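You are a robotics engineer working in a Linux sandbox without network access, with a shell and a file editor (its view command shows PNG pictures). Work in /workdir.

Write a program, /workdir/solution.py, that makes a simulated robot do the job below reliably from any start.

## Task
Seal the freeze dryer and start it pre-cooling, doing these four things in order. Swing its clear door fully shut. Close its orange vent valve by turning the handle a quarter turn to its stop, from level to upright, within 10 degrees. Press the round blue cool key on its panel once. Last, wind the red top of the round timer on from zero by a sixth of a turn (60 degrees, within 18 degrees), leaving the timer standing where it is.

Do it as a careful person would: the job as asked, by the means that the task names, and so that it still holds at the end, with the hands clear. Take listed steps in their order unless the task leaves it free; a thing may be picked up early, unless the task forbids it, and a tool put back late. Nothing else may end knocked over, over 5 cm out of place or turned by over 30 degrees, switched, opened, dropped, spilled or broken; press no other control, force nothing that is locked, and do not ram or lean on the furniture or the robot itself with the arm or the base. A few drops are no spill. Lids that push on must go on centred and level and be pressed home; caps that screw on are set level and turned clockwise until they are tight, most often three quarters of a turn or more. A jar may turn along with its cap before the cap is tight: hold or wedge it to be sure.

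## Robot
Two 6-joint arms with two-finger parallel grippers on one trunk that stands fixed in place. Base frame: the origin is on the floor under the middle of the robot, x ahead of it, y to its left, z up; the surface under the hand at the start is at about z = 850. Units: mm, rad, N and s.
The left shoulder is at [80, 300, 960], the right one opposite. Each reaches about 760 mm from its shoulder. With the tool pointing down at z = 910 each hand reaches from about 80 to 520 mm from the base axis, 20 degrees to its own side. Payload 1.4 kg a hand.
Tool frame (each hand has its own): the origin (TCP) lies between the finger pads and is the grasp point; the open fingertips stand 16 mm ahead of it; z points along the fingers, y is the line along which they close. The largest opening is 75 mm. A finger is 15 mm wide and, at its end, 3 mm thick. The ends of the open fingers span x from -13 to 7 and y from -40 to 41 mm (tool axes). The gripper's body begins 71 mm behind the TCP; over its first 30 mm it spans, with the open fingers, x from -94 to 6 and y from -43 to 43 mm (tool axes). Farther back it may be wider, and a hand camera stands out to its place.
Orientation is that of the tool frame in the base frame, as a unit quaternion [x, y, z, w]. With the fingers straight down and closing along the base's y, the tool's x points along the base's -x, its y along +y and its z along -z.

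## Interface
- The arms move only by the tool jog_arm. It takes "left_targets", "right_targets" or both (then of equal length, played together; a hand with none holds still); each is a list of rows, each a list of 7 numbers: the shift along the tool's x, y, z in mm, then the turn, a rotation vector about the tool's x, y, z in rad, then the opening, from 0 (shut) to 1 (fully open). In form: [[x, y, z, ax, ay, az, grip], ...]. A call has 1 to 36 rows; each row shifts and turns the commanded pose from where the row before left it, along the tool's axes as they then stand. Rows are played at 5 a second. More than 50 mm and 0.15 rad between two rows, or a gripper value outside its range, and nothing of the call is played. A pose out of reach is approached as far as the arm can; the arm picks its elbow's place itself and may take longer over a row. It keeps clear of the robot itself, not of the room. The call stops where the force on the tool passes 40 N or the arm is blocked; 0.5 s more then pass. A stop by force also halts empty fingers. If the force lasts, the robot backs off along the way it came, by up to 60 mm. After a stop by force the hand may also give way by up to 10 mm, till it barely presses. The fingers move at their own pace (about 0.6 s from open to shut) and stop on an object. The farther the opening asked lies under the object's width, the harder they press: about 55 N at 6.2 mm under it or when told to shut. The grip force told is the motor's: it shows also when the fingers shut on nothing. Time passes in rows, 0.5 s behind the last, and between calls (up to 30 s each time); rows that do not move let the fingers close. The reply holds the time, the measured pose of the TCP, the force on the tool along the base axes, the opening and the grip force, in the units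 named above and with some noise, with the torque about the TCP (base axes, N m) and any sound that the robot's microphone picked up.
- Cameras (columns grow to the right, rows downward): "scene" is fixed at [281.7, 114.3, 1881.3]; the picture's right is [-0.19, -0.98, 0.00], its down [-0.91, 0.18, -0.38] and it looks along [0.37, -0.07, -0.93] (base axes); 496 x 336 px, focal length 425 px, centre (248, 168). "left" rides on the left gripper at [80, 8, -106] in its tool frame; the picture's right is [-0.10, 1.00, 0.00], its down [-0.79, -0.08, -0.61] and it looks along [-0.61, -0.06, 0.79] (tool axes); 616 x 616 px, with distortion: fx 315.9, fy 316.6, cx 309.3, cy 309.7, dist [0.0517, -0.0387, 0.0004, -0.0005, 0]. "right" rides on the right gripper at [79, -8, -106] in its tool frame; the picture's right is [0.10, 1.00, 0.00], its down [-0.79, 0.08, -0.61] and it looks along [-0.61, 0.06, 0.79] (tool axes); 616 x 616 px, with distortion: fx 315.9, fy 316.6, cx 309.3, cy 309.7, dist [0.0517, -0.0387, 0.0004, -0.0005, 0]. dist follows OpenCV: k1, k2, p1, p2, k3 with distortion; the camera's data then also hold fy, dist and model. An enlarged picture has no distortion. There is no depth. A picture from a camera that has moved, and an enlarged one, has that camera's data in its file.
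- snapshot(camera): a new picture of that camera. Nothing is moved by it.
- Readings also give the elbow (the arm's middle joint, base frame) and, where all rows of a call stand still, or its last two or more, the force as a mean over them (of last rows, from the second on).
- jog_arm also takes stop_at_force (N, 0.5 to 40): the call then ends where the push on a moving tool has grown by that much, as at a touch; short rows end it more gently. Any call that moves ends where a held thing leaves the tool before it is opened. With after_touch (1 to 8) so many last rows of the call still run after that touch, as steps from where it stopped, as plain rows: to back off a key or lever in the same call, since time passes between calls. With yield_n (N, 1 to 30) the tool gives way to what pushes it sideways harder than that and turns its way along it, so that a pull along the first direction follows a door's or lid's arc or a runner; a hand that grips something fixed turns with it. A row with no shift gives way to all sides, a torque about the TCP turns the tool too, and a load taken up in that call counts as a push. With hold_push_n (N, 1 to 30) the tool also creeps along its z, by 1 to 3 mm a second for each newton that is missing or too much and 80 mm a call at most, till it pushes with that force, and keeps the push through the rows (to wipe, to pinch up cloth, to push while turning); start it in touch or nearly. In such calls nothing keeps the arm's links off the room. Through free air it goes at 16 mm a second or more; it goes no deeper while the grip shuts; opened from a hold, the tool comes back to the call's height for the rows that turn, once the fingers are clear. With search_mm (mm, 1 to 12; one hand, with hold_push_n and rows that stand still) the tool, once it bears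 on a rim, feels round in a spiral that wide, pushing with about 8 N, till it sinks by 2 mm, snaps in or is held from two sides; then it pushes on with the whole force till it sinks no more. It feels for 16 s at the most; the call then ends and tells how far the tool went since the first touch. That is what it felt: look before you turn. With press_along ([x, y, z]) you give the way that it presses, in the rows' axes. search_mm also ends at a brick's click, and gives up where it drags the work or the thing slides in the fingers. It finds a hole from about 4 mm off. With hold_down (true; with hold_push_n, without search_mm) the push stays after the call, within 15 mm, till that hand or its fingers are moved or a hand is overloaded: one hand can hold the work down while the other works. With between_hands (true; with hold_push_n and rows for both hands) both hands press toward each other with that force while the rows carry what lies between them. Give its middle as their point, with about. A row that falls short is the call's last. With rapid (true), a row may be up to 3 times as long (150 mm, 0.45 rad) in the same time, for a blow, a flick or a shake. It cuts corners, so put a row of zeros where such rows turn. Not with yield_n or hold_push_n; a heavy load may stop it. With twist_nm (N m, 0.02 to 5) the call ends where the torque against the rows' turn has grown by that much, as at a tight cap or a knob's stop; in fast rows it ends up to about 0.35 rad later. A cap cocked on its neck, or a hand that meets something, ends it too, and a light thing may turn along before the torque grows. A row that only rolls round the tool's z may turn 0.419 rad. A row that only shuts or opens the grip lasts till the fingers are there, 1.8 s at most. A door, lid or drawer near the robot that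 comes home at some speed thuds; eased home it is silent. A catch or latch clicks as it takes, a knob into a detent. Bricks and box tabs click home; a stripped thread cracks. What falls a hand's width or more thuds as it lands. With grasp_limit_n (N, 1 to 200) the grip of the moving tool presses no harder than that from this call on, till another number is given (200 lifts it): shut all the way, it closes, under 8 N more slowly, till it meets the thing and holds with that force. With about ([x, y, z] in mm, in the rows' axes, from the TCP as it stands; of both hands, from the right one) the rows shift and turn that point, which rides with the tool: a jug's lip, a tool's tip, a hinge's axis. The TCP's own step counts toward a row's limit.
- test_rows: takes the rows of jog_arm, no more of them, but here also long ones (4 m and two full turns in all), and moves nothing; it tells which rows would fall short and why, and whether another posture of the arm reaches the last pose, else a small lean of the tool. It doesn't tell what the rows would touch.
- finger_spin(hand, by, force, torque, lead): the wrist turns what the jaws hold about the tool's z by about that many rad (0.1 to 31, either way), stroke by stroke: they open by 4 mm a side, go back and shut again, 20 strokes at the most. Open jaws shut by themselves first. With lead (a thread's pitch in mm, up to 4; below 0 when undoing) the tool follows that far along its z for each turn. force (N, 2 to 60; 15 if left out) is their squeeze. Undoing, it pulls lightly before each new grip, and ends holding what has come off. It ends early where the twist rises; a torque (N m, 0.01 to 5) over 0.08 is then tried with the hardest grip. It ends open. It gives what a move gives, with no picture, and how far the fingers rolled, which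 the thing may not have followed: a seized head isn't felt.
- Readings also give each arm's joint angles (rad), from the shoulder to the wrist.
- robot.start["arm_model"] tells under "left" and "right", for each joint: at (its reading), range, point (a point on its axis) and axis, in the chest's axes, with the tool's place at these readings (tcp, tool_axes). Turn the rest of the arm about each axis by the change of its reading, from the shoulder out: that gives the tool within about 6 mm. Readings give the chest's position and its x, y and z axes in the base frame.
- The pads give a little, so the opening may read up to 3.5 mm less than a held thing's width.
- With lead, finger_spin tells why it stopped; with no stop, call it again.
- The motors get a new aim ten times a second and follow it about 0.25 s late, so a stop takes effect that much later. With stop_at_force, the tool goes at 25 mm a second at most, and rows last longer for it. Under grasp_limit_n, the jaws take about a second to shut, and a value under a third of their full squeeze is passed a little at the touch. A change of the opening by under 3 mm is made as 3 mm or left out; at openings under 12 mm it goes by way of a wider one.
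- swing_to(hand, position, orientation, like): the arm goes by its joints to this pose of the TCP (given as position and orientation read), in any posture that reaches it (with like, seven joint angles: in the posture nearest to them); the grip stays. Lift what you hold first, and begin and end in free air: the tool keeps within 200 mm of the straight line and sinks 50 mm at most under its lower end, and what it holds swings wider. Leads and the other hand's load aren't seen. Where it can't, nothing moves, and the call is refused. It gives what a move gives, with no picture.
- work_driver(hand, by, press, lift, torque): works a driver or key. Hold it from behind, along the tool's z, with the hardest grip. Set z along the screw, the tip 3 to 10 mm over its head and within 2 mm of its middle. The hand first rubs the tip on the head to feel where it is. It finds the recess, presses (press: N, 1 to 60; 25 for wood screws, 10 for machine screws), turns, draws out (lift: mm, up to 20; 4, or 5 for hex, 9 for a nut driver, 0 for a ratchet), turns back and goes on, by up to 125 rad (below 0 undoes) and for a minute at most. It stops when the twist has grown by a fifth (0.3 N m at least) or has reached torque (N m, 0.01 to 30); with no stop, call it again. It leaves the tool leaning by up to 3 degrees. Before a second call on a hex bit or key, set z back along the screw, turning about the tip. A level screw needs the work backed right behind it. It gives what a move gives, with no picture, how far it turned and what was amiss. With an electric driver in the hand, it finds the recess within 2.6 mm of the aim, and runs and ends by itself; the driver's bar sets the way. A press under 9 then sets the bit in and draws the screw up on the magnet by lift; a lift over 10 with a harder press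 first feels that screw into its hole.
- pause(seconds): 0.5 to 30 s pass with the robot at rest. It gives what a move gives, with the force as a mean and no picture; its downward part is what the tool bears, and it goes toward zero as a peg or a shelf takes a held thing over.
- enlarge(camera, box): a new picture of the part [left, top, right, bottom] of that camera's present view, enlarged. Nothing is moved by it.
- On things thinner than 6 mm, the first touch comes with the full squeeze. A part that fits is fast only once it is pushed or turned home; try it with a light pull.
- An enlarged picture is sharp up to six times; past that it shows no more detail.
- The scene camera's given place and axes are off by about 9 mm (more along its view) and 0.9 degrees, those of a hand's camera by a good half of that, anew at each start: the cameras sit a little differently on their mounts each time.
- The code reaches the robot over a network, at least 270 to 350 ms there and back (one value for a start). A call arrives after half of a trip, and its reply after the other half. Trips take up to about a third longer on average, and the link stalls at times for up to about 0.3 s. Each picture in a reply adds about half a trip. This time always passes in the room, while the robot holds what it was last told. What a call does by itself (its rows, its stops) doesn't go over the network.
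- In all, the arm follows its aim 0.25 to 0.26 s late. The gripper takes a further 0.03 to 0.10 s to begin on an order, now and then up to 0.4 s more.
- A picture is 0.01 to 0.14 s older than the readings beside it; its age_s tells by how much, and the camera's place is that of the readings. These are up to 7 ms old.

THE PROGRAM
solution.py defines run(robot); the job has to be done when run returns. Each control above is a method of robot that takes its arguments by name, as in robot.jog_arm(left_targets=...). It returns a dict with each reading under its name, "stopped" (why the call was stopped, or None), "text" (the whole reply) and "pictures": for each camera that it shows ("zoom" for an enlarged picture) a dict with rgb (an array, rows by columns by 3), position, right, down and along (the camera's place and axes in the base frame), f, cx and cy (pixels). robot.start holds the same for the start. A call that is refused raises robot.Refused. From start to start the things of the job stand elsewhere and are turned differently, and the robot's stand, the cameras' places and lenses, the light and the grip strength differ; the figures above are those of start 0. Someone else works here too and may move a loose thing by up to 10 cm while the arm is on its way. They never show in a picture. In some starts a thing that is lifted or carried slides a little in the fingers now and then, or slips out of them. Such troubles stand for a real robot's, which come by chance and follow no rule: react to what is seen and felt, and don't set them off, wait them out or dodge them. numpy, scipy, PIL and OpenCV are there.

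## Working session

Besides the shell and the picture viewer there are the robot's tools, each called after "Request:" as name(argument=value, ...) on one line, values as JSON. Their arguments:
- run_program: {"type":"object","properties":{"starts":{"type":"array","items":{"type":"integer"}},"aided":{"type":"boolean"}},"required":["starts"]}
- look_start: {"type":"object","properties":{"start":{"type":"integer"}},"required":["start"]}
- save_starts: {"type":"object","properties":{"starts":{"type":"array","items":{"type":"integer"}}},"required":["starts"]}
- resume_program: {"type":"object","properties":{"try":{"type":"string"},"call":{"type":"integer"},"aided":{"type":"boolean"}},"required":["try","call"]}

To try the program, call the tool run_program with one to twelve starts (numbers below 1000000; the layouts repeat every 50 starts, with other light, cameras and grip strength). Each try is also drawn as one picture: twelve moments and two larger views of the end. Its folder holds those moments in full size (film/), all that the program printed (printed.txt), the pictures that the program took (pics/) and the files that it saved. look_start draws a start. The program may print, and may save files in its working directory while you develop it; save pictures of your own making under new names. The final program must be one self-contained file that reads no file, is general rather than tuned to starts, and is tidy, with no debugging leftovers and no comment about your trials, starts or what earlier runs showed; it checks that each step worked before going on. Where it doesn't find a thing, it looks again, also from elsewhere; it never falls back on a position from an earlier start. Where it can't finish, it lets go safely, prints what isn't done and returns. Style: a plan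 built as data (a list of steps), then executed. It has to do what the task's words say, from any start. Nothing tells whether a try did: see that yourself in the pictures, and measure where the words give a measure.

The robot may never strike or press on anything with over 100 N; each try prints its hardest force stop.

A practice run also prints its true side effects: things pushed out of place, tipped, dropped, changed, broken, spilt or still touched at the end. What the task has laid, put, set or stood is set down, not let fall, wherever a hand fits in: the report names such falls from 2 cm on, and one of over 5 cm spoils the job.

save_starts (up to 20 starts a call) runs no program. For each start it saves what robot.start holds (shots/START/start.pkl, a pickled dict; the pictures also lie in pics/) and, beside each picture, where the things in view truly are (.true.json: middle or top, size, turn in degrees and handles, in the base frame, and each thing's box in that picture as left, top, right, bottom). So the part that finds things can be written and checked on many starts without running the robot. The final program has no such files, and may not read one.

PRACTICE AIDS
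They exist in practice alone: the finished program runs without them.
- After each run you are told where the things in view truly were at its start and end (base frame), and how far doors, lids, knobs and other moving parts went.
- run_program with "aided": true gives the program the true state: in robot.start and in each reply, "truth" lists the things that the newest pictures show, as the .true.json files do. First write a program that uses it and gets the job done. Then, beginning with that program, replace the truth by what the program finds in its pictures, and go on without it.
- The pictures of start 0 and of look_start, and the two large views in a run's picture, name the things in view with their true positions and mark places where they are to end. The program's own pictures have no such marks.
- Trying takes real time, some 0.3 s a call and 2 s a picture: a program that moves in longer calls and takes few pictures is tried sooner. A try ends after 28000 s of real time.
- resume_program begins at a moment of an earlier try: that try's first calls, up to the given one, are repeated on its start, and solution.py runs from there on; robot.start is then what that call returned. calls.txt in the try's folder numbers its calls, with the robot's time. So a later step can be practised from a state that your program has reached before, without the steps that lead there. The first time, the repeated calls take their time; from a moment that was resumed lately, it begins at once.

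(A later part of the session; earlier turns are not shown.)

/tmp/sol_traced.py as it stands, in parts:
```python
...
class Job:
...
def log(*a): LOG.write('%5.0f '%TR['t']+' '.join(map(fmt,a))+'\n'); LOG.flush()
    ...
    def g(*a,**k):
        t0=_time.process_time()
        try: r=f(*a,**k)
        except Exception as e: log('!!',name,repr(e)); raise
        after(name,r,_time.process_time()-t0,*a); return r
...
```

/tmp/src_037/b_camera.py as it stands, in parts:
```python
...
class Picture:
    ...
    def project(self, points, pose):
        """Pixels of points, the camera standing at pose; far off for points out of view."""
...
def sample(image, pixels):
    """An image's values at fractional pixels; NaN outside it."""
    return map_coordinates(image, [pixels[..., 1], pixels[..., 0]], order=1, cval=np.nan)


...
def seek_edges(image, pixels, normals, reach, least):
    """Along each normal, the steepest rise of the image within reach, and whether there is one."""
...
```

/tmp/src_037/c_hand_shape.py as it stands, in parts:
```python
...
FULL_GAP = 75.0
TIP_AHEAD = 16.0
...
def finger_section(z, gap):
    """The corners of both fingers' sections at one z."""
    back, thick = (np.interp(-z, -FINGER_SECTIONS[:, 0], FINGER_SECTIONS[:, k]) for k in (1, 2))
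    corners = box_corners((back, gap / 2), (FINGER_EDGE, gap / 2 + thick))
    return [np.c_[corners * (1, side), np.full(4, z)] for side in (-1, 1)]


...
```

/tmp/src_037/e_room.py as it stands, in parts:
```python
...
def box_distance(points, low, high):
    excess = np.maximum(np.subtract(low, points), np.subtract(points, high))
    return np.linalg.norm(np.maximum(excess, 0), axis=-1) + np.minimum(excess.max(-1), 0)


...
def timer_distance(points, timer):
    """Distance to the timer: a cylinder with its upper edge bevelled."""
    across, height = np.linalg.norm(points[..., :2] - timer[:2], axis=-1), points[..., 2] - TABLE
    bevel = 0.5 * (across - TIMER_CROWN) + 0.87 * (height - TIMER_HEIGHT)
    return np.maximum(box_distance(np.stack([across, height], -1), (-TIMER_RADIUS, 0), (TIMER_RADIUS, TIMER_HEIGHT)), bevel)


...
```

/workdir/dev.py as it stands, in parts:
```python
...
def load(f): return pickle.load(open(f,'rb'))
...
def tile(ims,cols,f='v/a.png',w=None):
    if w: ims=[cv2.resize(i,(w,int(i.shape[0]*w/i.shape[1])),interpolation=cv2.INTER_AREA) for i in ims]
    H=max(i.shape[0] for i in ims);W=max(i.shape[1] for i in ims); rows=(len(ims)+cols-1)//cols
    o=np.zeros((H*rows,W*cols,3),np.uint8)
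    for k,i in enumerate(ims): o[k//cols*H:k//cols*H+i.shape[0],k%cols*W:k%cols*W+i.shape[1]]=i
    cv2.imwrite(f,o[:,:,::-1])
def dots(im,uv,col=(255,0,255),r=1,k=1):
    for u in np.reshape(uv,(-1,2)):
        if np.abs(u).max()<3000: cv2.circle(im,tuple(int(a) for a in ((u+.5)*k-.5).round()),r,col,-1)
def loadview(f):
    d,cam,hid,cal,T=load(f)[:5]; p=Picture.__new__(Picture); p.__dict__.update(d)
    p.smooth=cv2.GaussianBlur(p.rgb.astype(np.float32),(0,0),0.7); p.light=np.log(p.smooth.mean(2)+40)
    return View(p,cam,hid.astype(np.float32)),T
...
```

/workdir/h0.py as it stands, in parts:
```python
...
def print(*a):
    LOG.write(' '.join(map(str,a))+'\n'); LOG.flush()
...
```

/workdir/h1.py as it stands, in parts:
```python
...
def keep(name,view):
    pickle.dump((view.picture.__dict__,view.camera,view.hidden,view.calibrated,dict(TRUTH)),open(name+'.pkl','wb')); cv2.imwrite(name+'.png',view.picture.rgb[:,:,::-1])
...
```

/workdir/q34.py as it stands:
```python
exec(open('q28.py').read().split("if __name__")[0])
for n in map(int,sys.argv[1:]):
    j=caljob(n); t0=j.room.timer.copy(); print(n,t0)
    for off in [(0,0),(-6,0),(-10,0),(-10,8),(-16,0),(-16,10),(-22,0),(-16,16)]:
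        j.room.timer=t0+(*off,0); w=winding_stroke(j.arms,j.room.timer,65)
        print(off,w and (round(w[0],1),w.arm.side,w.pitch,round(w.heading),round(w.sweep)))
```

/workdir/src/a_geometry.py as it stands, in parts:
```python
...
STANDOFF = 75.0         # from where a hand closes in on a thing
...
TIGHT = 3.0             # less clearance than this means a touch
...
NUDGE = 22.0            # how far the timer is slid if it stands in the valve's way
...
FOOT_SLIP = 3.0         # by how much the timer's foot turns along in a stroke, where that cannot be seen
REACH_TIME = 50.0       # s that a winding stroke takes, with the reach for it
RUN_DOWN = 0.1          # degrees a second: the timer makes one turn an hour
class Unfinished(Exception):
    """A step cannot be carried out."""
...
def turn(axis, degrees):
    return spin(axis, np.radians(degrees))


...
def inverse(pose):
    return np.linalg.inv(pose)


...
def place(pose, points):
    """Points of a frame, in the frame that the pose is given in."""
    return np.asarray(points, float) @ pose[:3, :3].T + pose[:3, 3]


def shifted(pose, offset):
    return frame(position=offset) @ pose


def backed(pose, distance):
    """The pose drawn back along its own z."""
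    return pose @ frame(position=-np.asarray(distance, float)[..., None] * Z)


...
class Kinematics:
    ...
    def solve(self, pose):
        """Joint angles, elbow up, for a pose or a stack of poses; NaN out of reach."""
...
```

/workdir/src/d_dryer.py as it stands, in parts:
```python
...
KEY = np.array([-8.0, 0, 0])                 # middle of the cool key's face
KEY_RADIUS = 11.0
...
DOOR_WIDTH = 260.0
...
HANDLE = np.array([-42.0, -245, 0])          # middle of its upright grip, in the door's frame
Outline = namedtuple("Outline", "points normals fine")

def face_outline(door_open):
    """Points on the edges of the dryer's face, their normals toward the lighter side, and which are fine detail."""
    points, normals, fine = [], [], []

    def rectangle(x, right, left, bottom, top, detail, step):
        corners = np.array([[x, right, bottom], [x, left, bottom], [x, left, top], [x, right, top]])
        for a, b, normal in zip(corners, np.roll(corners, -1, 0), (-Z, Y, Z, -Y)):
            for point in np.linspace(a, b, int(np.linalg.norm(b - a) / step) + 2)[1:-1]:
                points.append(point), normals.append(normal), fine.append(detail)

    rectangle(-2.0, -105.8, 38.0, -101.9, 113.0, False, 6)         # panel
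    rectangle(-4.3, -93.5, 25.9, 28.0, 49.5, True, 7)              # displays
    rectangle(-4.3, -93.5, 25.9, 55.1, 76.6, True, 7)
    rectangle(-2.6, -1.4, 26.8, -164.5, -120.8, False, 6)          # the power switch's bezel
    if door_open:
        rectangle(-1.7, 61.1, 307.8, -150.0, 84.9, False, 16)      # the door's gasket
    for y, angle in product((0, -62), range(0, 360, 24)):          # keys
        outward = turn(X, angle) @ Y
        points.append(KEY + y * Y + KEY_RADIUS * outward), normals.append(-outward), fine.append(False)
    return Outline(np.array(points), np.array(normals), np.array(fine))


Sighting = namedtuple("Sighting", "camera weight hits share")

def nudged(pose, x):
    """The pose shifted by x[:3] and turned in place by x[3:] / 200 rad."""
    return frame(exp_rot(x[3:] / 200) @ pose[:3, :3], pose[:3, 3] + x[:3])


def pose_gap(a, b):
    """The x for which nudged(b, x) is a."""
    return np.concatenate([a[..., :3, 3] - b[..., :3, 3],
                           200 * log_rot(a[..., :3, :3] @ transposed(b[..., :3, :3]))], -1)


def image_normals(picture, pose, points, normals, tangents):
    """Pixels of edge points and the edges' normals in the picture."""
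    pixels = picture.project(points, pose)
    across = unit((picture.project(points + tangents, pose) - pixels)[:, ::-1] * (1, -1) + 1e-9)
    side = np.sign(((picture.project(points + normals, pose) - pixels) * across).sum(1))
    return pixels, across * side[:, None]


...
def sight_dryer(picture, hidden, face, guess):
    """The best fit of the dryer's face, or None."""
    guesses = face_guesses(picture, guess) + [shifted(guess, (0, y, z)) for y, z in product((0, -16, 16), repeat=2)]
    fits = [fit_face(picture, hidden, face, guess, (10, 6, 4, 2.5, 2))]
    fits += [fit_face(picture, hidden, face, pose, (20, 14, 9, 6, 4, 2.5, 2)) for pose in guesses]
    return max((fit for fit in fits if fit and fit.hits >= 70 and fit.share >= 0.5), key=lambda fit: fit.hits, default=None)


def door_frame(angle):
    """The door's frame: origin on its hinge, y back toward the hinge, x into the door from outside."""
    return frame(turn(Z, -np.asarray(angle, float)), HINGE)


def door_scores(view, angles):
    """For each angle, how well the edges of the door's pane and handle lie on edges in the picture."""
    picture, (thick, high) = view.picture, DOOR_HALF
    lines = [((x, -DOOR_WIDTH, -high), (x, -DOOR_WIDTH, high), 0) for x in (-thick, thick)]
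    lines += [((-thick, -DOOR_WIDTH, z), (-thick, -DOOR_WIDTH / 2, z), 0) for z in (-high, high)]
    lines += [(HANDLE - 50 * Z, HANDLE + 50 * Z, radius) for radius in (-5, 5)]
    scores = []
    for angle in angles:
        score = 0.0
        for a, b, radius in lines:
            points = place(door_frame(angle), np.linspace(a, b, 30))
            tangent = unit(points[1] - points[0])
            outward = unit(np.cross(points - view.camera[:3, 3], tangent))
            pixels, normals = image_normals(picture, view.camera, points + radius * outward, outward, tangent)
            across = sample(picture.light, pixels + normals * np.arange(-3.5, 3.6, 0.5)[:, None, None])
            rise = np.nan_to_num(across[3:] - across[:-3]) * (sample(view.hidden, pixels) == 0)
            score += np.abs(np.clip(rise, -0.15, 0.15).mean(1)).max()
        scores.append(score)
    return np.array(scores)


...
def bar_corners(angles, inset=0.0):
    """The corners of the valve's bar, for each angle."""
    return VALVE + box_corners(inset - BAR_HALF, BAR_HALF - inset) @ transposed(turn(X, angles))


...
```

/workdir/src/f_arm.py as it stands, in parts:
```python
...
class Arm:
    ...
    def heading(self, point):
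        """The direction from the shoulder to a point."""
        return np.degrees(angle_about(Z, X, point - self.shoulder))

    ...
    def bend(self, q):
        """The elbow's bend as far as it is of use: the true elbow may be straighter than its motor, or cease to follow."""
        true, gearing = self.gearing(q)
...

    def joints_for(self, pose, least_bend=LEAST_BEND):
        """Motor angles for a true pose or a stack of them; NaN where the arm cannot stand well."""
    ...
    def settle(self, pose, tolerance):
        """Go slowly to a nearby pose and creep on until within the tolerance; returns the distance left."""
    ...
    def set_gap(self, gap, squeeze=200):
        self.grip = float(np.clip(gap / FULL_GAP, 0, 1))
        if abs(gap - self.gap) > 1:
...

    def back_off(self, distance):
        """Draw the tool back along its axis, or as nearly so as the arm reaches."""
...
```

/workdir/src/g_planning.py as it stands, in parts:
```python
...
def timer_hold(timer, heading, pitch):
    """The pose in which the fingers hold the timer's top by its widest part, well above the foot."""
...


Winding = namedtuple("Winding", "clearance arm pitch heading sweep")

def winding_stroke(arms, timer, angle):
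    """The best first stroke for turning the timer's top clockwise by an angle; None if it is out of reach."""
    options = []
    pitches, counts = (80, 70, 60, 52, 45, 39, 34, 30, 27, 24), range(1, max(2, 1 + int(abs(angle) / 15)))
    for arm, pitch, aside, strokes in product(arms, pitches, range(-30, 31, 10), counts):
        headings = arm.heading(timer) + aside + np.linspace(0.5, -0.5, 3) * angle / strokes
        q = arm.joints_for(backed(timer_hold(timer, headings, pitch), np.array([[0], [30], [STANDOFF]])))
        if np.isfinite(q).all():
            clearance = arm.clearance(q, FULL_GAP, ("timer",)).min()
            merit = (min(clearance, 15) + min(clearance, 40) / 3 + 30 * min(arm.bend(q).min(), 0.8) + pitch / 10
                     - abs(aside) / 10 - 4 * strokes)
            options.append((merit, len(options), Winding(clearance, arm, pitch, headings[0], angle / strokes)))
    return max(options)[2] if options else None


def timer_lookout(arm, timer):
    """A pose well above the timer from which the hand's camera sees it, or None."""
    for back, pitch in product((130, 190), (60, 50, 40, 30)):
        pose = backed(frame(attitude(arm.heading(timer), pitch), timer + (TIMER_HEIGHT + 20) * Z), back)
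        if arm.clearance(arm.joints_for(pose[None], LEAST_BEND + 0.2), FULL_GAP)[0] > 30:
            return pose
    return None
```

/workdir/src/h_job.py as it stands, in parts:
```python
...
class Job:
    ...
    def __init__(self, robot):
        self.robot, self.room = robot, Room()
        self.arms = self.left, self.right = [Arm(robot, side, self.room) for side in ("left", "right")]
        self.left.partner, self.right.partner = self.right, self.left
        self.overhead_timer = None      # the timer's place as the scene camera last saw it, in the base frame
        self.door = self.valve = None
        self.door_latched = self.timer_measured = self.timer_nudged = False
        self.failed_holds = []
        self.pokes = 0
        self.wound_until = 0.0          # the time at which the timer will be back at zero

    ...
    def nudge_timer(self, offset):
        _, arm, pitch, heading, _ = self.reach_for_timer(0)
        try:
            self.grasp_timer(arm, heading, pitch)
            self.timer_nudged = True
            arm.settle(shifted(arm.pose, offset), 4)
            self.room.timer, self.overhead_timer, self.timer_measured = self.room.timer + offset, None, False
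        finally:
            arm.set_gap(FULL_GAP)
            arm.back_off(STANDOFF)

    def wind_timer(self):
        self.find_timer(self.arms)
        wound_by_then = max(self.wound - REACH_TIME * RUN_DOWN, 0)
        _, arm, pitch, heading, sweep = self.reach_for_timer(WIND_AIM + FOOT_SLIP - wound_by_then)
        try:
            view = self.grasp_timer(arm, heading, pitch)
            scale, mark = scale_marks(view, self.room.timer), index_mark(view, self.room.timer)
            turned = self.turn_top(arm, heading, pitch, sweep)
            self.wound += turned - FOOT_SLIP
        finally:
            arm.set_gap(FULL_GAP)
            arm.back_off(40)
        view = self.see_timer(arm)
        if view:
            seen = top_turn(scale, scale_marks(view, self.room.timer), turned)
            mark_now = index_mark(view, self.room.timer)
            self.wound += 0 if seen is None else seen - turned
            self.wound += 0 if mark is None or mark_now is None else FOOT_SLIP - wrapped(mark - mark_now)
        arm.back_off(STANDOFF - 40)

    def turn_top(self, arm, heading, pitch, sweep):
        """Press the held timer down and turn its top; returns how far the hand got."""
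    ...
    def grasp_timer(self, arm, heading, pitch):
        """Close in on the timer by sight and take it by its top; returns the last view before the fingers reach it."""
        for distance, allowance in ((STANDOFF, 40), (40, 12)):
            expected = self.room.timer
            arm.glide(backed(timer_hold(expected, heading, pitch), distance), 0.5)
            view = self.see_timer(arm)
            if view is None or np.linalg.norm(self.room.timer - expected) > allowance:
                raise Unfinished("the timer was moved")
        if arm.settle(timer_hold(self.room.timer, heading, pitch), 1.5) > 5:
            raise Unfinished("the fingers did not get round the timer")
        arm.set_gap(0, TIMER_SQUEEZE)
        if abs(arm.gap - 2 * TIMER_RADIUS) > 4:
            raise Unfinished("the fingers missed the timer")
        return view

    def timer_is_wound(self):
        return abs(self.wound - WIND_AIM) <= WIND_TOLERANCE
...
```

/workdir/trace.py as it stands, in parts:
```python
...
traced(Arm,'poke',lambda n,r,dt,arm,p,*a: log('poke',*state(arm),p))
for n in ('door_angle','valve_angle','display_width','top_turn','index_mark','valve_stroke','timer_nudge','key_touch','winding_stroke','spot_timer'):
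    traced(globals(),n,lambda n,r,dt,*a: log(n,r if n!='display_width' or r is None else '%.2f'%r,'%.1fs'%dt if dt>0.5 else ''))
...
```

```bash
cd /workdir; python3 - <<'E'
import re
p='src/g_planning.py'; s=open(p).read()
old=s[s.index("def winding_stroke"):s.index("def timer_lookout")]
new='''def winding_stroke(arms, timer, angle):
    """The best first stroke for turning the timer's top clockwise by an angle; None if it is out of reach."""
    options = []
    pitches = (80, 70, 60, 52, 45, 39, 34, 30, 27, 24)
    for arm, pitch, aside, strokes in product(arms, pitches, range(-30, 31, 10), range(1, 5)):
        sweep = (angle + (strokes - 1) * (FOOT_SLIP + REACH_TIME * RUN_DOWN)) / strokes
        headings = arm.heading(timer) + aside + np.linspace(0.5, -0.5, 3) * sweep
        q = arm.joints_for(backed(timer_hold(timer, headings, pitch), np.array([[0], [30], [STANDOFF]])))
        if np.isfinite(q).all():
            clearance = arm.clearance(q, FULL_GAP, ("timer",)).min()
            merit = (min(clearance, 15) + min(clearance, 40) / 3 + 30 * min(arm.bend(q).min(), 0.8) + pitch / 10
                     - abs(aside) / 10 - 4 * strokes)
            options.append((merit, len(options), Winding(clearance, arm, pitch, headings[0], sweep)))
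    return max(options)[2] if options else None


def timer_slide(arm, timer, goal):
    """As much of the held timer's way to a goal as keeps the hand clear of the room, and the timer of the shut valve."""
    shifts = np.linspace(0, (goal - timer) * (1, 1, 0), 12)
    rooms = np.minimum(arm.clearance(arm.joints_for(shifted(arm.pose, shifts)), FULL_GAP, ("timer",)),
                       timer_distance(bar_corners(90) - shifts[:, None], timer).min(1))
    return shifts[np.cumprod(rooms[1:] > min(2 * TIGHT, rooms[0] - 0.5)).sum()]


'''
s=s.replace(old,new); open(p,'w').write(s)
p='src/h_job.py'; s=open(p).read()
s=s.replace('''        self.door = self.valve = None
''','''        self.timer_home = None          # where it stood before a hand took it
        self.door = self.valve = None
''')
s=s.replace('''            turned = self.turn_top(arm, heading, pitch, sweep)
            self.wound += turned - FOOT_SLIP
''','''            in_hand = place(inverse(arm.pose), self.room.timer)
            turned = self.turn_top(arm, heading, pitch, sweep)
            self.wound += turned - FOOT_SLIP
            self.room.timer = place(arm.pose, in_hand) * (1, 1, 0) + self.room.timer * Z
            self.slide_timer(arm, timer_slide(arm, self.room.timer, self.timer_home))
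''')
s=s.replace('''            self.timer_nudged = True
            arm.settle(shifted(arm.pose, offset), 4)
            self.room.timer, self.overhead_timer, self.timer_measured = self.room.timer + offset, None, False
        finally:
            arm.set_gap(FULL_GAP)
            arm.back_off(STANDOFF)
''','''            self.timer_nudged = True
            self.slide_timer(arm, offset)
        finally:
            arm.set_gap(FULL_GAP)
            arm.back_off(STANDOFF)

    def slide_timer(self, arm, offset):
        if np.linalg.norm(offset) > 2.5:
            arm.settle(shifted(arm.pose, offset), 2.5)
            self.room.timer, self.overhead_timer, self.timer_measured = self.room.timer + offset, None, False
''')
s=s.replace('''            raise Unfinished("the fingers missed the timer")
        return view''','''            raise Unfinished("the fingers missed the timer")
        if self.timer_home is None or np.linalg.norm(self.room.timer - self.timer_home) > NUDGE + 10:
            self.timer_home = self.room.timer
        return view''')
open(p,'w').write(s)
E
sed -i "s/'winding_stroke','spot_timer'/'winding_stroke','spot_timer','timer_slide'/" trace.py
python3 q34.py 21; grep -A12 'key_touch' runs/045_start78*/log.txt | cut -c1-200; python3 q1.py 3 045_start78/v{11,12,13}
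```

```text
21 [ -59.  -12. -212.]
(0, 0) (np.float64(4.8), 'left', 24, -3, 22)
(-6, 0) (np.float64(4.9), 'left', 24, -1, 27)
(-10, 0) (np.float64(5.4), 'left', 24, 3, 36)
(-10, 8) (np.float64(5.9), 'right', 24, 45, 36)
(-16, 0) (np.float64(7.5), 'left', 27, 3, 36)
(-16, 10) (np.float64(12.0), 'right', 27, 40, 27)
(-22, 0) (np.float64(13.5), 'right', 27, 40, 27)
(-16, 16) (np.float64(6.2), 'left', 24, 10, 27)
  190 key_touch (left 75.0 [-35.3  15.4  29.9]) 0.7s
  202 travel r [-424.1 -338.4   25.8] F [ 1.4 -0.   2.1] gap 74.9 bend 2.25  err [-0.8  0.   5.8 -0.7 -3.1 -0.3]
  213 travel l [-110.6   16.5   30.3] F [-4.2  3.1  0.5] gap 74.9 bend 1.44  err [-0.3  1.2  0.4 -1.5  0.2 -0. ]
  213 look v11 l 159 0.73 moved [ 4.  -1.7  1.   1.2  1.7  0.8] D [ 802.1   18.1 1061.6] [ 0.   0.4 -0.5  4.5  1.4  5.1]
  221 settle l [-71.6  14.6  31.7] F [-7.   2.7  1.2] gap 74.9 bend 1.20  err [-1.4 -0.8  1.8 -0.2 -1.2  1.4]
  221 look v12 l 130 0.65 moved [ 1.5 -0.8  2.4  1.6  1.5 -2.8] D [ 803.1   19.2 1061.2] [ 0.   0.6 -0.4  4.4  1.5  5.1]
  228 settle l [-50.3  15.8  31.9] F [-8.3  1.9  0.8] gap 74.9 bend 1.01  err [-0.   0.5  2.   1.  -1.7  0.9]
  228 look v13 l 119 0.61 moved [ 6.3  6.4  4.5  3.2  2.6 -6.3] D [ 802.3   16.9 1059.1] [ 0.   0.8 -0.3  4.4  1.   5.1]
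  233 settle l [-46.3  16.9  29.3] F [-8.1  3.9  0.6] gap 74.9 bend 0.98  err [ 0.9  1.5 -0.7 -0.6  0.  -0.5]
  236 poke l [-68.7  14.1  28. ] F [ 2.5 -0.4  0.1] gap 74.9 bend 1.18  [-35.3  15.4  29.9]
  242 back_off l [-121.5   43.5    4.9] F [ 4.5 -2.1 -1.2] gap 74.9 bend 1.62 
  254 travel l [-422.   307.4   22.5] F [ 2.7 -0.3  1.7] gap 74.9 bend 2.30  err [-1.3  0.5  2.5  1.4 -2.8 -0.7]
  261 travel r [-169.6 -109.5  -23.6] F [-5.1 -4.  -1.5] gap 74.9 bend 1.19  err [ 0.4  0.5 -3.6 -0.5  1.2 -0.4]
```

View /workdir/v/a.png

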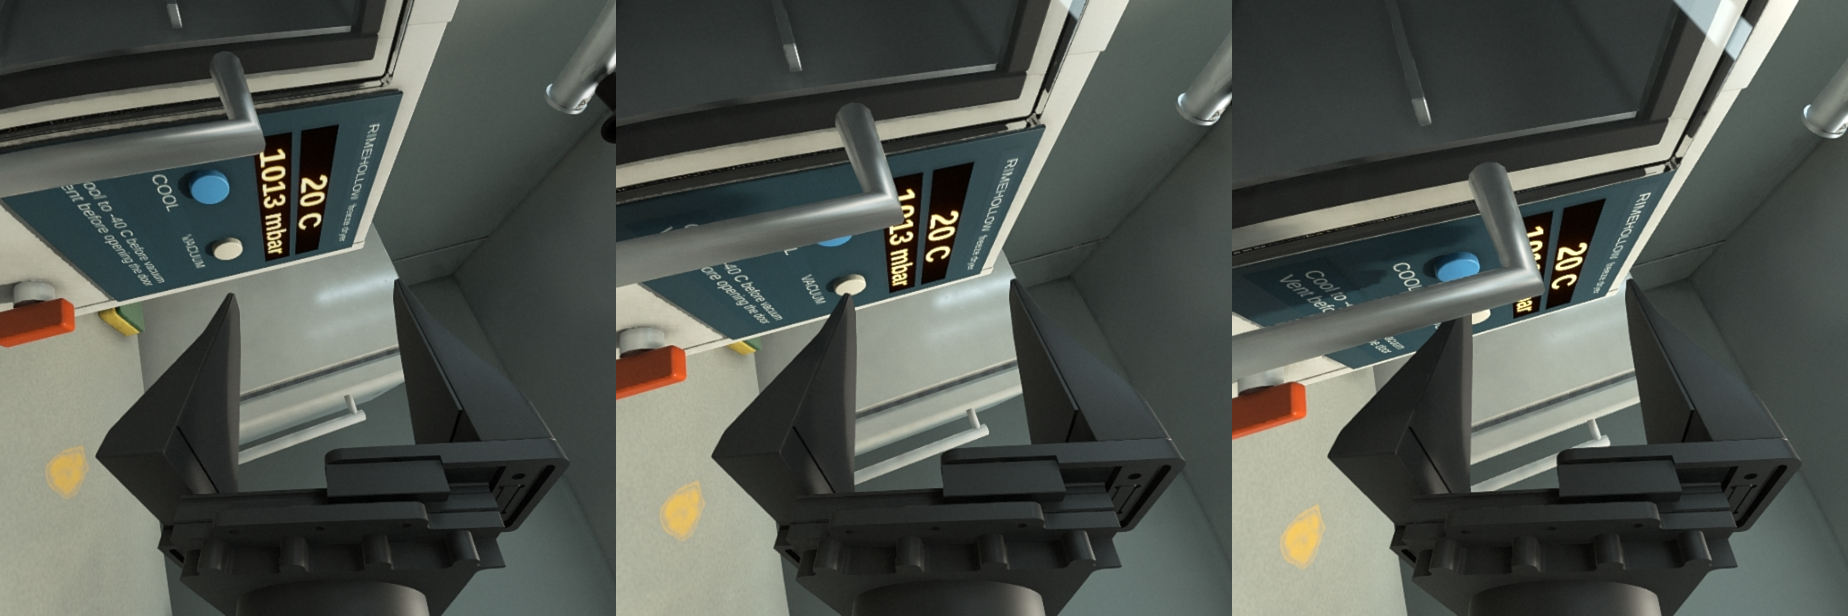

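```bash
cd /workdir; cat > q35.py <<'E'
exec(open('dev.py').read())
ims=[]
for f in sys.argv[2:]:
    v,T=loadview('runs/'+f+'.pkl'); face=face_outline(False); K=2
    uv=v.picture.project(face.points,v.camera)
    im=cv2.resize(v.picture.rgb,None,fx=K,fy=K,interpolation=cv2.INTER_CUBIC)
    dots(im,uv,(255,0,255),2,K)
    ok=(uv>0).all(1)&(uv<616).all(1); lo=np.maximum((uv[ok].min(0)*K-20).astype(int),0); hi=(uv[ok].max(0)*K+20).astype(int)
    ims.append(im[lo[1]:hi[1],lo[0]:hi[0]])
tile(ims,int(sys.argv[1]))
E
python3 q35.py 2 045_start62/v11 045_start62/v16
```

```text
(no output)
```

View /workdir/v/a.png

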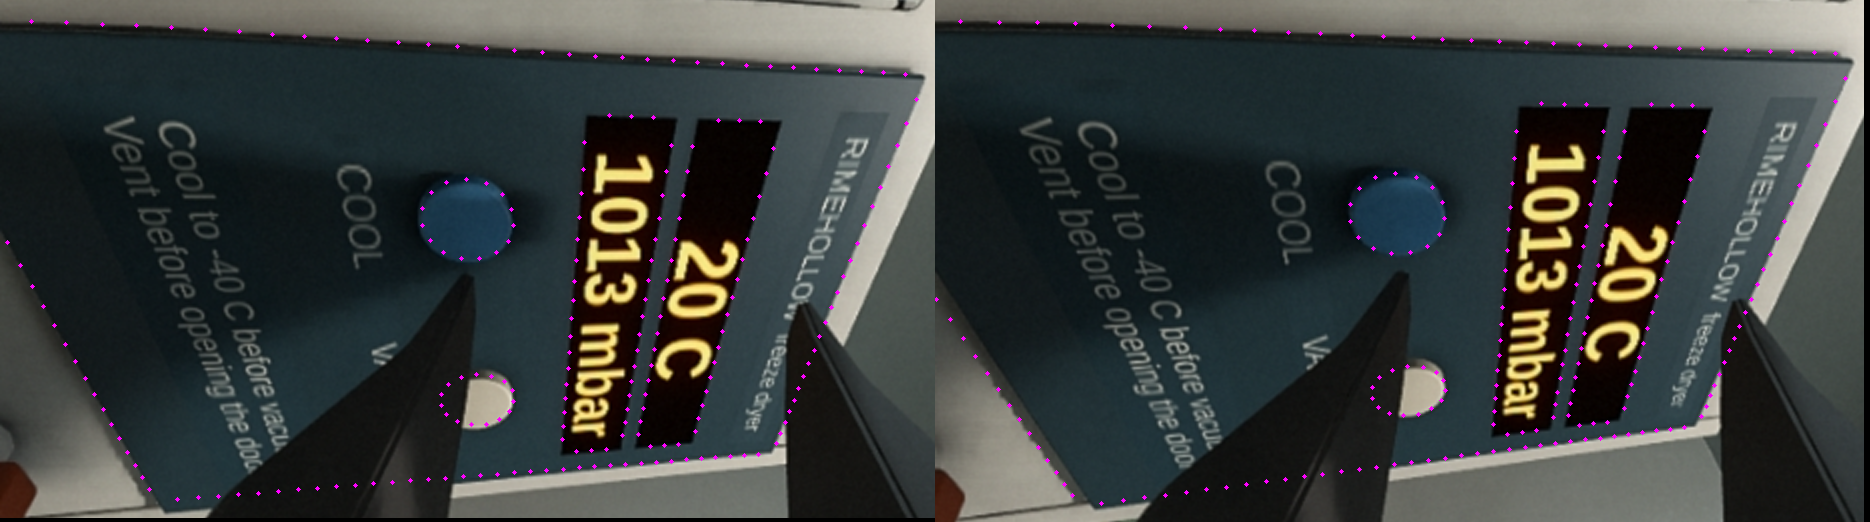

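```bash
cd /workdir; cat > q36.py <<'E'
exec(open('dev.py').read())
run,t0,t1=sys.argv[1],float(sys.argv[2]),float(sys.argv[3]); gap=float(sys.argv[4])
C=[c for c in load(f'runs/{run}/calls.pkl') if t0<=c['t']<=t1]
corners=np.vstack(finger_section(TIP_AHEAD,gap)); r0=C[0]['read']; tip=corners[np.argmax(place(r0,corners)[:,0])]; print(tip)
for c in C:
    print('%5.1f'%c['t'],c['side'][0],c['kind'][0],len(c['aims']),'tip',place(c['read'],tip)-place(r0,tip),'aim',place(c['aim'],tip)-place(r0,tip),'q-aim',((c['q']-c['aims'][-1])*1000).round(0),'F',c['F'].round(0),c['text'][:60])
E
python3 q36.py 045_start62 180 188 75; python3 q36.py 045_start62 230 238 75
```

```text
[  6.5 -40.5  16. ]
182.4 r f 6 tip [0. 0. 0.] aim [ 2.94 -1.35 -7.36] q-aim [  4. -18.  15.  -7.   2.  -8.] F [-15.  -7.  -0.] 
184.5 r p 6 tip [13.34 -2.67 -0.35] aim [18.58 -2.81 -7.06] q-aim [ 12. -42.  47.   2.  38.  -9.] F [-28.  -8.  -1.] heard: click
186.2 r p 4 tip [-15.81  -2.36   0.03] aim [-18.1   -2.26   9.68] q-aim [-2. 15. -7.  8. -3.  1.] F [8. 3. 1.] 
[  6.5 -40.5  16. ]
232.2 r f 4 tip [0. 0. 0.] aim [ 3.24  0.09 -7.96] q-aim [  3. -21.  22. -17.   7.  -2.] F [-8. -3.  0.] 
236.3 r p 4 tip [-11.34  -2.77  -3.47] aim [-15.87   0.68   9.15] q-aim [-14.  13.   2.  13. -27.   9.] F [14.  7. -2.] stops so far: 1, the hardest at 40 N
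```

```bash
cd /workdir; cp -r src /tmp/src_045; python3 - <<'E'
p='src/d_dryer.py'; s=open(p).read()
old=s[s.index("def face_outline"):s.index("Sighting = namedtuple")]
new='''def face_outline(eye, door_open):
    """Points on the face's edges as seen from a place, their normals toward the lighter side, and which are fine detail."""
    edges = []

    def slab(front, back, right, left, bottom, top, fine, step):
        corners = np.array([[front, right, bottom], [front, left, bottom], [front, left, top], [front, right, top]])
        for a, b, normal in zip(corners, np.roll(corners, -1, 0), (-Z, Y, Z, -Y)):
            to_foot = (back - front) * X * ((eye - a) @ normal > 0)
            points = np.linspace(a, b, int(np.linalg.norm(b - a) / step) + 2)[1:-1] + to_foot
            edges.extend((point, normal, fine) for point in points)

    slab(-2.0, 0, -105.8, 38.0, -101.9, 113.0, False, 6)           # panel
    slab(-4.3, -2, -93.5, 25.9, 28.0, 49.5, True, 7)               # displays
    slab(-4.3, -2, -93.5, 25.9, 55.1, 76.6, True, 7)
    slab(-2.6, 0, -1.4, 26.8, -164.5, -120.8, False, 6)            # the power switch's bezel
    if door_open:
        slab(-1.7, 0, 61.1, 307.8, -150.0, 84.9, False, 16)        # the door's gasket
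    for y, angle in product((0, -62), range(0, 360, 24)):          # keys
        outward = turn(X, angle) @ Y
        edges.append((KEY + y * Y + KEY_RADIUS * outward, -outward, False))
    points, normals, fine = map(np.array, zip(*edges))
    sight_lines = points + np.linspace(0, 1, 60)[:, None, None] * (eye - points)
    shown = door_open | (door_distance(sight_lines, 0).min(0) > 1)
    return Outline(points[shown], normals[shown], fine[shown])


'''
s=s.replace(old,new)
s=s.replace('''def door_scores(''','''def door_distance(points, angle):
    """Distance to the door's pane and handle."""
    local = place(inverse(door_frame(angle)), points)
    return np.minimum(box_distance(local, HANDLE - (8, 8, 62), HANDLE + (8, 8, 62)),
                      np.minimum(box_distance(np.abs(local * Z) + local * (1, 1, 0), HANDLE + (0, -8, 46), HANDLE + (42, 8, 62)),
                                 box_distance(local, (-8, -DOOR_WIDTH - 2, -122), (8, 8, 122))))


def door_scores(''')
open(p,'w').write(s)
E
grep -n 'ignore' src/*.py | grep -v 'def \|e_room' ; grep -n '"door"' src/*.py
cat > q37.py <<'E'
# refit recorded close views with current src; compare with the recorded fit and the calibration's guess
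exec(open('dev.py').read())
import re
from multiprocessing import Pool
def views(pat):
    out=[]
    for lg in sorted(glob.glob(f'runs/{pat}/log.txt')):
        key=False
        for l in open(lg):
            if 'key_touch' in l: key=True
            if ' poke ' in l: key=False
            m=re.search(r'look (v\d+) (.) (\d+) (\S+) moved \[(.*?)\]',l)
            if m: out.append((lg[:-7]+m[1]+'.pkl',int(m[3]),np.array(m[5].split(),float),key))
    return out
def one(a):
    f,hits,moved,key=a; v,T=loadview(f); g=nudged(v.camera,-moved)
    s=sight_dryer(v.picture,v.hidden,face_outline(g[:3,3],False),g)
    return f,hits,moved,key,s and (s.hits,s.share,pose_gap(s.camera,g),s.camera)
if __name__=='__main__':
    V=[v for v in views(sys.argv[1]) if v[0][-6:-4]>'02']
    R=Pool(os.cpu_count()).map(one,V); pickle.dump(R,open('/tmp/q37.pkl','wb'))
    for k in (False,True):
        S=[r for r in R if r[3]==k and r[4]]; print('key' if k else 'other',len(S),'none',sum(r[3]==k and not r[4] for r in R),'hits',np.mean([r[1] for r in S]),np.mean([r[4][0] for r in S]),'share',np.mean([r[4][1] for r in S]))
    for r in R:
        if r[3]: print(r[0][5:-4],r[1],r[2],r[4] and (r[4][0],round(r[4][1],2)),r[4] and r[4][2].round(1))
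E
python3 q37.py '045_*'
```

```text
src/a_geometry.py:198:        with np.errstate(invalid="ignore"):
src/f_arm.py:178:                                     ignore) - balls[:, 3]).min(-1) for pose, balls in parts]
src/e_room.py:56:            if "door" not in ignore:
other 67 none 0 hits 197.0597014925373 173.86567164179104 share 0.8111300256021666
key 32 none 1 hits 137.46875 125.53125 share 0.714173780859318
045_start21/v09 161 [ 1.6  0.2 -0.9  0.6  0.   1.8] (127, np.float64(0.7)) [ 1.2 -0.5 -0.9  0.6 -0.   2.6]
045_start21/v10 135 [-1.6 -4.  -0.2 -0.4 -0.1  0.2] (112, np.float64(0.68)) [-2.2 -4.8 -0.  -0.3 -0.   1.3]
045_start21/v11 108 [-0.8 -2.2 -0.5  0.1 -0.1  2. ] (96, np.float64(0.65)) [-1.5 -3.1 -0.4  0.1 -0.1  3.3]
045_start54/v10 146 [ 1.1 -2.7 -1.2 -0.2  0.1  1.1] (127, np.float64(0.7)) [ 1.1 -2.9 -0.9 -0.2  0.   1.3]
045_start54/v11 120 [-0.4  2.5 -1.1  0.1 -0.1  1.2] (103, np.float64(0.64)) [-0.6  1.8 -0.4  0.  -0.   1.9]
045_start54/v12 96 [ 0.7  0.9 -1.3 -0.5 -0.2  0.7] (88, np.float64(0.62)) [ 0.5 -0.1 -0.3 -0.5 -0.1  2. ]
045_start55/v08 145 [ 2.  -1.6 -1.5  1.1 -0.1  3.2] (120, np.float64(0.65)) [ 1.9 -1.8 -1.3  1.1 -0.3  3.4]
045_start55/v09 129 [-1.8 -5.5 -0.9 -0.2 -0.1  1.7] (112, np.float64(0.66)) [-1.8 -5.7 -0.6 -0.3 -0.3  1.9]
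045_start55/v10 107 [-0.3 -2.6 -0.7  0.  -0.2  1.1] (93, np.float64(0.63)) [-0.9 -3.7 -0.3 -0.  -0.4  2.6]
045_start62/v09 165 [-0.4 -4.9 -0.4 -1.1 -0.5  1.2] (173, np.float64(0.83)) [-0.3 -4.6 -1.5 -0.9 -1.4  1.2]
045_start62/v10 148 [-2.1  1.   0.6  0.7  0.5  1.9] (148, np.float64(0.78)) [-2.   1.7 -0.1  0.8 -0.1  1.7]
045_start62/v11 117 [-3.2  0.7  1.4 -0.6  3.7  1.3] (117, np.float64(0.65)) [-3.7 -0.   1.3  0.8  3.   2.6]
045_start62/v14 166 [ 0.  -4.9 -0.6 -0.2 -1.4  1.6] (171, np.float64(0.82)) [ 0.1 -4.2 -1.5 -0.1 -2.1  1.3]
045_start62/v15 147 [-1.1  0.8 -0.7 -0.6 -0.3  0.9] (158, np.float64(0.82)) [-1.2  0.8 -1.2  0.2 -1.2  1.2]
045_start62/v16 140 [-0.5 -0.5  0.4  0.7  0.4  1.1] (120, np.float64(0.68)) [-0.5  0.2 -0.6  0.6 -0.4  1.1]
045_start63/v18 174 [ 0.9 -1.6  0.5 -0.1  1.3 -0.6] (183, np.float64(0.88)) [ 1.  -1.1 -0.4 -0.   0.6 -0.8]
045_start63/v19 155 [-1.   3.2  1.5  1.1  2.2  0. ] (143, np.float64(0.77)) [-0.9  3.8  0.6  1.2  1.4 -0.2]
045_start63/v20 134 [ 0.6  1.6  1.   0.5  1.7 -0.2] (128, np.float64(0.74)) [0.2 2.1 0.1 0.5 1.1 0. ]
045_start65/v14 150 [ 0.7 -0.1 -1.8 -0.1  0.   1.4] (117, np.float64(0.65)) [ 0.8 -0.2 -1.9 -0.1 -0.3  1.5]
045_start65/v15 104 [-0.4  2.2 -1.5 -0.4 -0.4  1.8] (94, np.float64(0.6)) [-0.4  2.1 -0.8 -0.4 -0.4  1.9]
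045_start65/v16 93 [ 0.5  1.3 -1.5 -0.9 -0.8  1.3] (83, np.float64(0.6)) [ 0.3  0.8 -0.5 -0.9 -0.5  1.8]
045_start67/v09 166 [ 1.2  1.5  0.4 -0.7  1.2  1.1] (172, np.float64(0.86)) [ 1.1  1.5 -0.6 -0.4  0.3  1.4]
045_start67/v10 154 [-1.3  3.5  0.7  0.2  1.5  1.2] (153, np.float64(0.84)) [-1.3  4.  -0.3  0.2  0.6  1. ]
045_start67/v11 141 [ 1.2  2.1 -0.9 -0.5 -0.2  0.4] (122, np.float64(0.71)) [ 0.3  2.6 -0.6  0.   0.5  0.7]
045_start70/v10 165 [ 0.3 -1.3  1.4 -0.2 -1.4  1.4] (162, np.float64(0.76)) [ 1.2 -0.1  0.9 -0.  -1.9  0.4]
045_start70/v11 131 [-1.6  3.8  0.5  0.   0.5  0.1] (118, np.float64(0.65)) [-1.7  3.3 -0.9  0.2 -1.1  1.4]
045_start70/v12 115 [ 0.1  1.5 -0.1 -0.5 -0.   0.1] (101, np.float64(0.59)) [-0.1  1.2 -1.3 -0.5 -1.4  1.3]
045_start71/v09 164 [0.4 1.4 1.  0.6 0.8 2.1] (131, np.float64(0.73)) [-0.   0.8  0.9  0.6  0.9  2.7]
045_start71/v10 130 [-2.2 -3.6  0.3 -0.2  1.   0.9] (112, np.float64(0.71)) [-2.6 -4.1  0.4 -0.2  1.1  1.5]
045_start71/v11 104 [-1.9 -2.5 -0.  -0.1  0.6  2.6] (95, np.float64(0.7)) [-2.  -2.6  0.1 -0.1  0.7  2.7]
045_start78/v11 159 [ 4.  -1.7  1.   1.2  1.7  0.8] (143, np.float64(0.79)) [ 5.4  0.7  1.5  1.8  1.9 -0.9]
045_start78/v12 130 [ 1.5 -0.8  2.4  1.6  1.5 -2.8] (95, np.float64(0.76)) [ 3.2  1.3  2.4  1.8  1.5 -4.5]
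045_start78/v13 119 [ 6.3  6.4  4.5  3.2  2.6 -6.3] None None
```

```bash
cd /workdir; cat > q38.py <<'E'
# per-edge residuals (mm, outward positive) of the plain front-face model against how far the eye is outside that edge
exec(open('q37.py').read().split("def one")[0])
RECT=[(-2.0,-105.8,38.0,-101.9,113.0),(-4.3,-93.5,25.9,28.0,49.5),(-4.3,-93.5,25.9,55.1,76.6),(-2.6,-1.4,26.8,-164.5,-120.8)]
def model(R):
    P,N,I=[],[],[]
    for k,(x,r,l,b,t) in enumerate(R):
        c=np.array([[x,r,b],[x,l,b],[x,l,t],[x,r,t]])
        for e,(a,bb,n) in enumerate(zip(c,np.roll(c,-1,0),(-Z,Y,Z,-Y))):
            for p in np.linspace(a,bb,int(np.linalg.norm(bb-a)/5)+2)[1:-1]: P.append(p);N.append(n);I.append(4*k+e)
    return np.array(P),np.array(N),np.array(I)
def one(a):
    v,T=loadview(a[0]); P,N,I=model(RECT); eye=v.camera[:3,3]
    px,nn=image_normals(v.picture,v.camera,P,N,np.cross(N,X)); ed,f=seek_edges(v.picture.light,px,nn,4,0.07)
    ok=f&(sample(v.hidden,px)==0)
    scale=((v.picture.project(P+N,v.camera)-px)*nn).sum(1)
    res=((ed-px)*nn).sum(1)/scale; tan=((eye-P)*N).sum(1)/(P[:,0]-eye[0])
    return [(e,np.median(tan[ok&(I==e)]),np.median(res[ok&(I==e)]),1/np.median(scale[ok&(I==e)])) for e in range(16) if (ok&(I==e)).sum()>=2]
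if __name__=='__main__':
    V=[v for p in ('045_*','044_*','037_*') for v in views(p) if v[0][-6:-4]>'02']
    R=np.array([x for r in Pool(os.cpu_count()).map(one,V) for x in r]); bins=[-3,-1,-.6,-.3,-.1,.1,.3,.6,1,3]
    print(len(V),bins)
    for e in range(16):
        S=R[R[:,0]==e]; print(['panel','disp1','disp2','bezel'][e//4],['bot','left','top','right'][e%4],*['%5.2f(%3d)'%(np.median(S[m,2]),m.sum()) if (m:=(S[:,1]>a)&(S[:,1]<=b)).sum()>2 else '    -     ' for a,b in zip(bins,bins[1:])])
E
python3 q38.py
```

```text
237 [-3, -1, -0.6, -0.3, -0.1, 0.1, 0.3, 0.6, 1, 3]
panel bot     -      -0.11( 15) -0.09( 19) -0.06(145)  0.04(  3)  0.07( 10)     -          -          -     
panel left  0.14( 16)  0.01(126)  0.01( 31)  0.01( 10)  0.00(  8)  0.07( 27)  0.06( 16)     -          -     
panel top  0.14( 56)  0.05( 26)  0.05(132) -0.01(  7)     -          -          -          -          -     
panel right  0.45( 31)  0.06( 46)  0.00( 14)  0.03(  4)     -       0.01( 96)  0.04( 44)     -          -     
disp1 bot     -          -          -          -       0.26(  5)  0.01(153) -0.06( 13) -0.15( 52) -0.10( 12)
disp1 left -0.79( 12) -0.20( 96) -0.01( 24) -0.03( 11) -0.11( 17) -0.46( 13) -0.51( 30)     -          -     
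disp1 top -0.56( 31) -0.34( 30) -0.11(107)  0.01( 59)     -          -          -          -          -     
disp1 right -0.01( 18) -0.13( 39) -0.04( 21)     -          -      -0.04( 88) -0.21( 10)     -          -     
disp2 bot     -          -          -          -          -      -0.41( 54) -0.14(111) -0.18( 26) -0.11( 35)
disp2 left -0.97(  7) -0.23(105) -0.12( 12) -0.19(  7) -0.26( 16) -0.45( 13) -0.55( 29)     -          -     
disp2 top -0.84( 40) -0.41( 24) -0.19(143) -0.12( 15)     -          -          -          -          -     
disp2 right -0.32( 21) -0.23( 43) -0.15( 21)     -          -      -0.08( 88) -0.18( 10)     -          -     
bezel bot     -          -       0.05(137) -0.84(  9) -0.46(  5)     -          -          -          -     
bezel left  2.29( 12)  0.08(107) -0.00( 24)     -          -       0.16(  3) -0.04( 12)     -          -     
bezel top     -          -          -       0.54(  6)  0.67(  4) -0.32(132)  0.14( 14)     -          -     
bezel right     -          -       0.12( 17)     -          -      -0.04(  4) -0.01( 99) -0.00( 36)  0.32(  8)
```

```bash
cd /workdir; cat > q39.py <<'E'
# bundle adjustment of the face model with slab silhouettes
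exec(open('q37.py').read().split("def one")[0])
from scipy.sparse import lil_matrix
M0=np.array([-2.0,0,-105.8,38.0,-101.9,113.0, -4.3,-2,-93.5,25.9,28.0,49.5, 55.1,76.6, -2.6,0,-1.4,26.8,-164.5,-120.8, 11,11,-8,-8,-62])
names='pf pb pr pl pbot ptop df db dr dl d1b d1t d2b d2t bf bb br bl bbot btop rk rv kback vback vy'.split()
def model(m,eye):
    R=[(*m[0:6],35),(*m[6:12],20),(*m[6:10],*m[12:14],20),(*m[14:20],7)]; P,N=[],[]
    for k,(f,bk,r,l,b,t,_) in enumerate(R):
        c=np.array([[f,r,b],[f,l,b],[f,l,t],[f,r,t]])
        for e,(a,bb,n) in enumerate(zip(c,np.roll(c,-1,0),(-Z,Y,Z,-Y))):
            cnt=[(24,36),(17,3),(17,3),(4,7)][k][e%2]
            P.append(np.linspace(a,bb,cnt+2)[1:-1]+(bk-f)*X*((eye-a)@n>0)); N.append(np.tile(n,(cnt,1)))
    o=turn(X,np.arange(0,360,15))@Y
    for y,r,bk in((0,m[20],m[22]),(m[24],m[21],m[23])):
        p=KEY+y*Y+r*o; P.append(p+np.outer(((eye-p)*o).sum(1)>0,X)*(bk+8)); N.append(-o)
    return np.vstack(P),np.vstack(N)
def measure(a):
    f,cam,m,reach=a; v,T=loadview(f); eye=cam[:3,3]; P,N=model(m,eye)
    px,nn=image_normals(v.picture,cam,P,N,np.cross(N,X)); ed,fo=seek_edges(v.picture.light,px,nn,reach,0.07)
    sl=P+np.linspace(0,1,60)[:,None,None]*(eye-P)
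    ok=fo&(sample(v.hidden,px)==0)&(door_distance(sl,0).min(0)>1)
    p=v.picture; p.rgb=p.smooth=p.light=None
    return p,ok,ed[ok],nn[ok]
if __name__=='__main__':
    V=[v for p in ('045_*','044_*','037_*') for v in views(p) if v[0][-6:-4]>'02']; V=[v for i,v in enumerate(V) if v[3] or i%3==0]
    cams=[loadview(v[0])[0].camera for v in V]; m=M0.copy(); pool=Pool(os.cpu_count()); print(len(V))
    sig=np.full(len(m),3.0); sig[[4,5]]=0.03
    for reach in (5,4,3,2.5,2.5):
        E=pool.map(measure,[(v[0],c,m,reach) for v,c in zip(V,cams)])
        for it in range(3):
            H=np.diag(1/sig**2); g=(m-M0)/sig**2; keep=[]; hits=0
            for (p,ok,ed,nn),cam in zip(E,cams):
                eye=cam[:3,3]; res=lambda P,c:((p.project(P[ok],c)-ed)*nn).sum(1)
                P=model(m,eye)[0]; r=res(P,cam); w=1/(1+(r/(reach/5))**2); hits+=(abs(r)<.7).sum()
                A=np.array([(res(P,nudged(cam,e*.01))-r)/.01 for e in np.eye(6)]).T
                B=np.array([(res(model(m+e*.01,eye)[0],cam)-r)/.01 for e in np.eye(len(m))]).T; B[np.abs(B)>20]=0
                Ai=np.linalg.inv(A.T@(A*w[:,None])+1e-3*np.eye(6)); AB=A.T@(B*w[:,None]); Ar=A.T@(w*r)
                H+=B.T@(B*w[:,None])-AB.T@Ai@AB; g+=B.T@(w*r)-AB.T@Ai@Ar; keep.append((Ai,AB,Ar))
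            dm=-np.linalg.solve(H,g); m=m+dm; cams=[nudged(c,-Ai@(Ar+AB@dm)) for c,(Ai,AB,Ar) in zip(cams,keep)]
        print(reach,hits/len(V),' '.join(f'{n}={x:.2f}' for n,x in zip(names,m)))
E
time python3 q39.py; python3 -c "
import json
for t in json.load(open('shots/0/pics/000_scene.true.json'))['things']: print({k:v for k,v in t.items() if k!='box'})" | cut -c1-260
```

```text
132
5 180.7651515151515 pf=-3.29 pb=0.33 pr=-106.22 pl=37.93 pbot=-101.90 ptop=113.00 df=-4.47 db=-5.19 dr=-94.37 dl=25.94 d1b=27.97 d1t=49.70 d2b=55.12 d2t=76.82 bf=-4.27 bb=-1.52 br=-0.91 bl=26.48 bbot=-164.84 btop=-121.81 rk=11.05 rv=11.09 kback=-8.72 vback=-8.45 vy=-62.63
4 184.03787878787878 pf=-3.36 pb=0.67 pr=-106.19 pl=37.88 pbot=-101.90 ptop=113.00 df=-4.40 db=-5.19 dr=-94.43 dl=25.96 d1b=27.98 d1t=49.75 d2b=55.13 d2t=76.89 bf=-4.67 bb=-1.34 br=-0.76 bl=26.19 bbot=-164.76 btop=-121.95 rk=11.05 rv=11.08 kback=-8.71 vback=-8.47 vy=-62.64
3 181.82575757575756 pf=-3.39 pb=0.91 pr=-106.14 pl=37.85 pbot=-101.89 ptop=113.01 df=-4.36 db=-5.13 dr=-94.42 dl=25.97 d1b=28.01 d1t=49.77 d2b=55.15 d2t=76.94 bf=-4.84 bb=-1.24 br=-0.68 bl=26.02 bbot=-164.70 btop=-121.99 rk=11.04 rv=11.08 kback=-8.73 vback=-8.48 vy=-62.62
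2.5 179.03787878787878 pf=-3.39 pb=1.02 pr=-106.13 pl=37.83 pbot=-101.89 ptop=113.01 df=-4.35 db=-5.13 dr=-94.42 dl=25.96 d1b=28.01 d1t=49.78 d2b=55.14 d2t=76.95 bf=-4.95 bb=-1.16 br=-0.63 bl=25.90 bbot=-164.67 btop=-122.03 rk=11.04 rv=11.07 kback=-8.75 vback=-8.50 vy=-62.61
2.5 179.47727272727272 pf=-3.38 pb=1.04 pr=-106.12 pl=37.83 pbot=-101.89 ptop=113.01 df=-4.35 db=-5.12 dr=-94.41 dl=25.96 d1b=28.01 d1t=49.77 d2b=55.15 d2t=76.95 bf=-5.01 bb=-1.10 br=-0.60 bl=25.85 bbot=-164.65 btop=-122.03 rk=11.04 rv=11.07 kback=-8.75 vback=-8.49 vy=-62.60
{'name': 'freeze dryer door', 'centre': [700.0, 179.0, 1030.0], 'handles': [[595.0, 123.0, 1030.0]], 'moves': 'turns', 'axis': [0.0, 0.0, -1.0], 'pivot': [786.0, 282.0, 1030.0], 'now': 40.0, 'shut_open': [0.0, 115.0]}
{'name': 'vent valve', 'centre': [775.0, -100.0, 928.0], 'handles': [[773.0, -100.0, 928.0]], 'moves': 'turns', 'axis': [-1.0, 0.0, 0.0], 'pivot': [786.0, -100.0, 928.0], 'now': 90.0, 'shut_open': [0.0, 90.0]}
{'name': 'cool key', 'centre': [796.0, -32.0, 1062.0], 'handles': [[792.0, -32.0, 1062.0]], 'moves': 'slides', 'axis': [1.0, 0.0, 0.0], 'now': -0.0, 'shut_open': [0.0, 2.0]}
{'name': 'dial', 'centre': [657.0, 19.0, 898.0], 'moves': 'turns', 'axis': [0.0, 0.0, -1.0], 'pivot': [657.0, 19.0, 889.0], 'now': 0.0, 'shut_open': [0.0, 355.0]}
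{'name': 'kitchen timer', 'centre': [657.0, 19.0, 867.0], 'size': [62.0, 62.0, 34.0], 'yaw': -146.0, 'tilt': 0, 'foot_top_z': [850.0, 884.0]}
{'name': 'left cupboard door', 'centre': [429.0, 264.0, 460.0], 'handles': [[382.0, 97.0, 647.0]], 'moves': 'turns', 'axis': [0.0, 0.0, -1.0], 'pivot': [420.0, 479.0, 460.0], 'now': 0.0, 'shut_open': [0.0, 108.0]}
real	0m32.771s
user	0m36.413s
sys	0m1.884s
```

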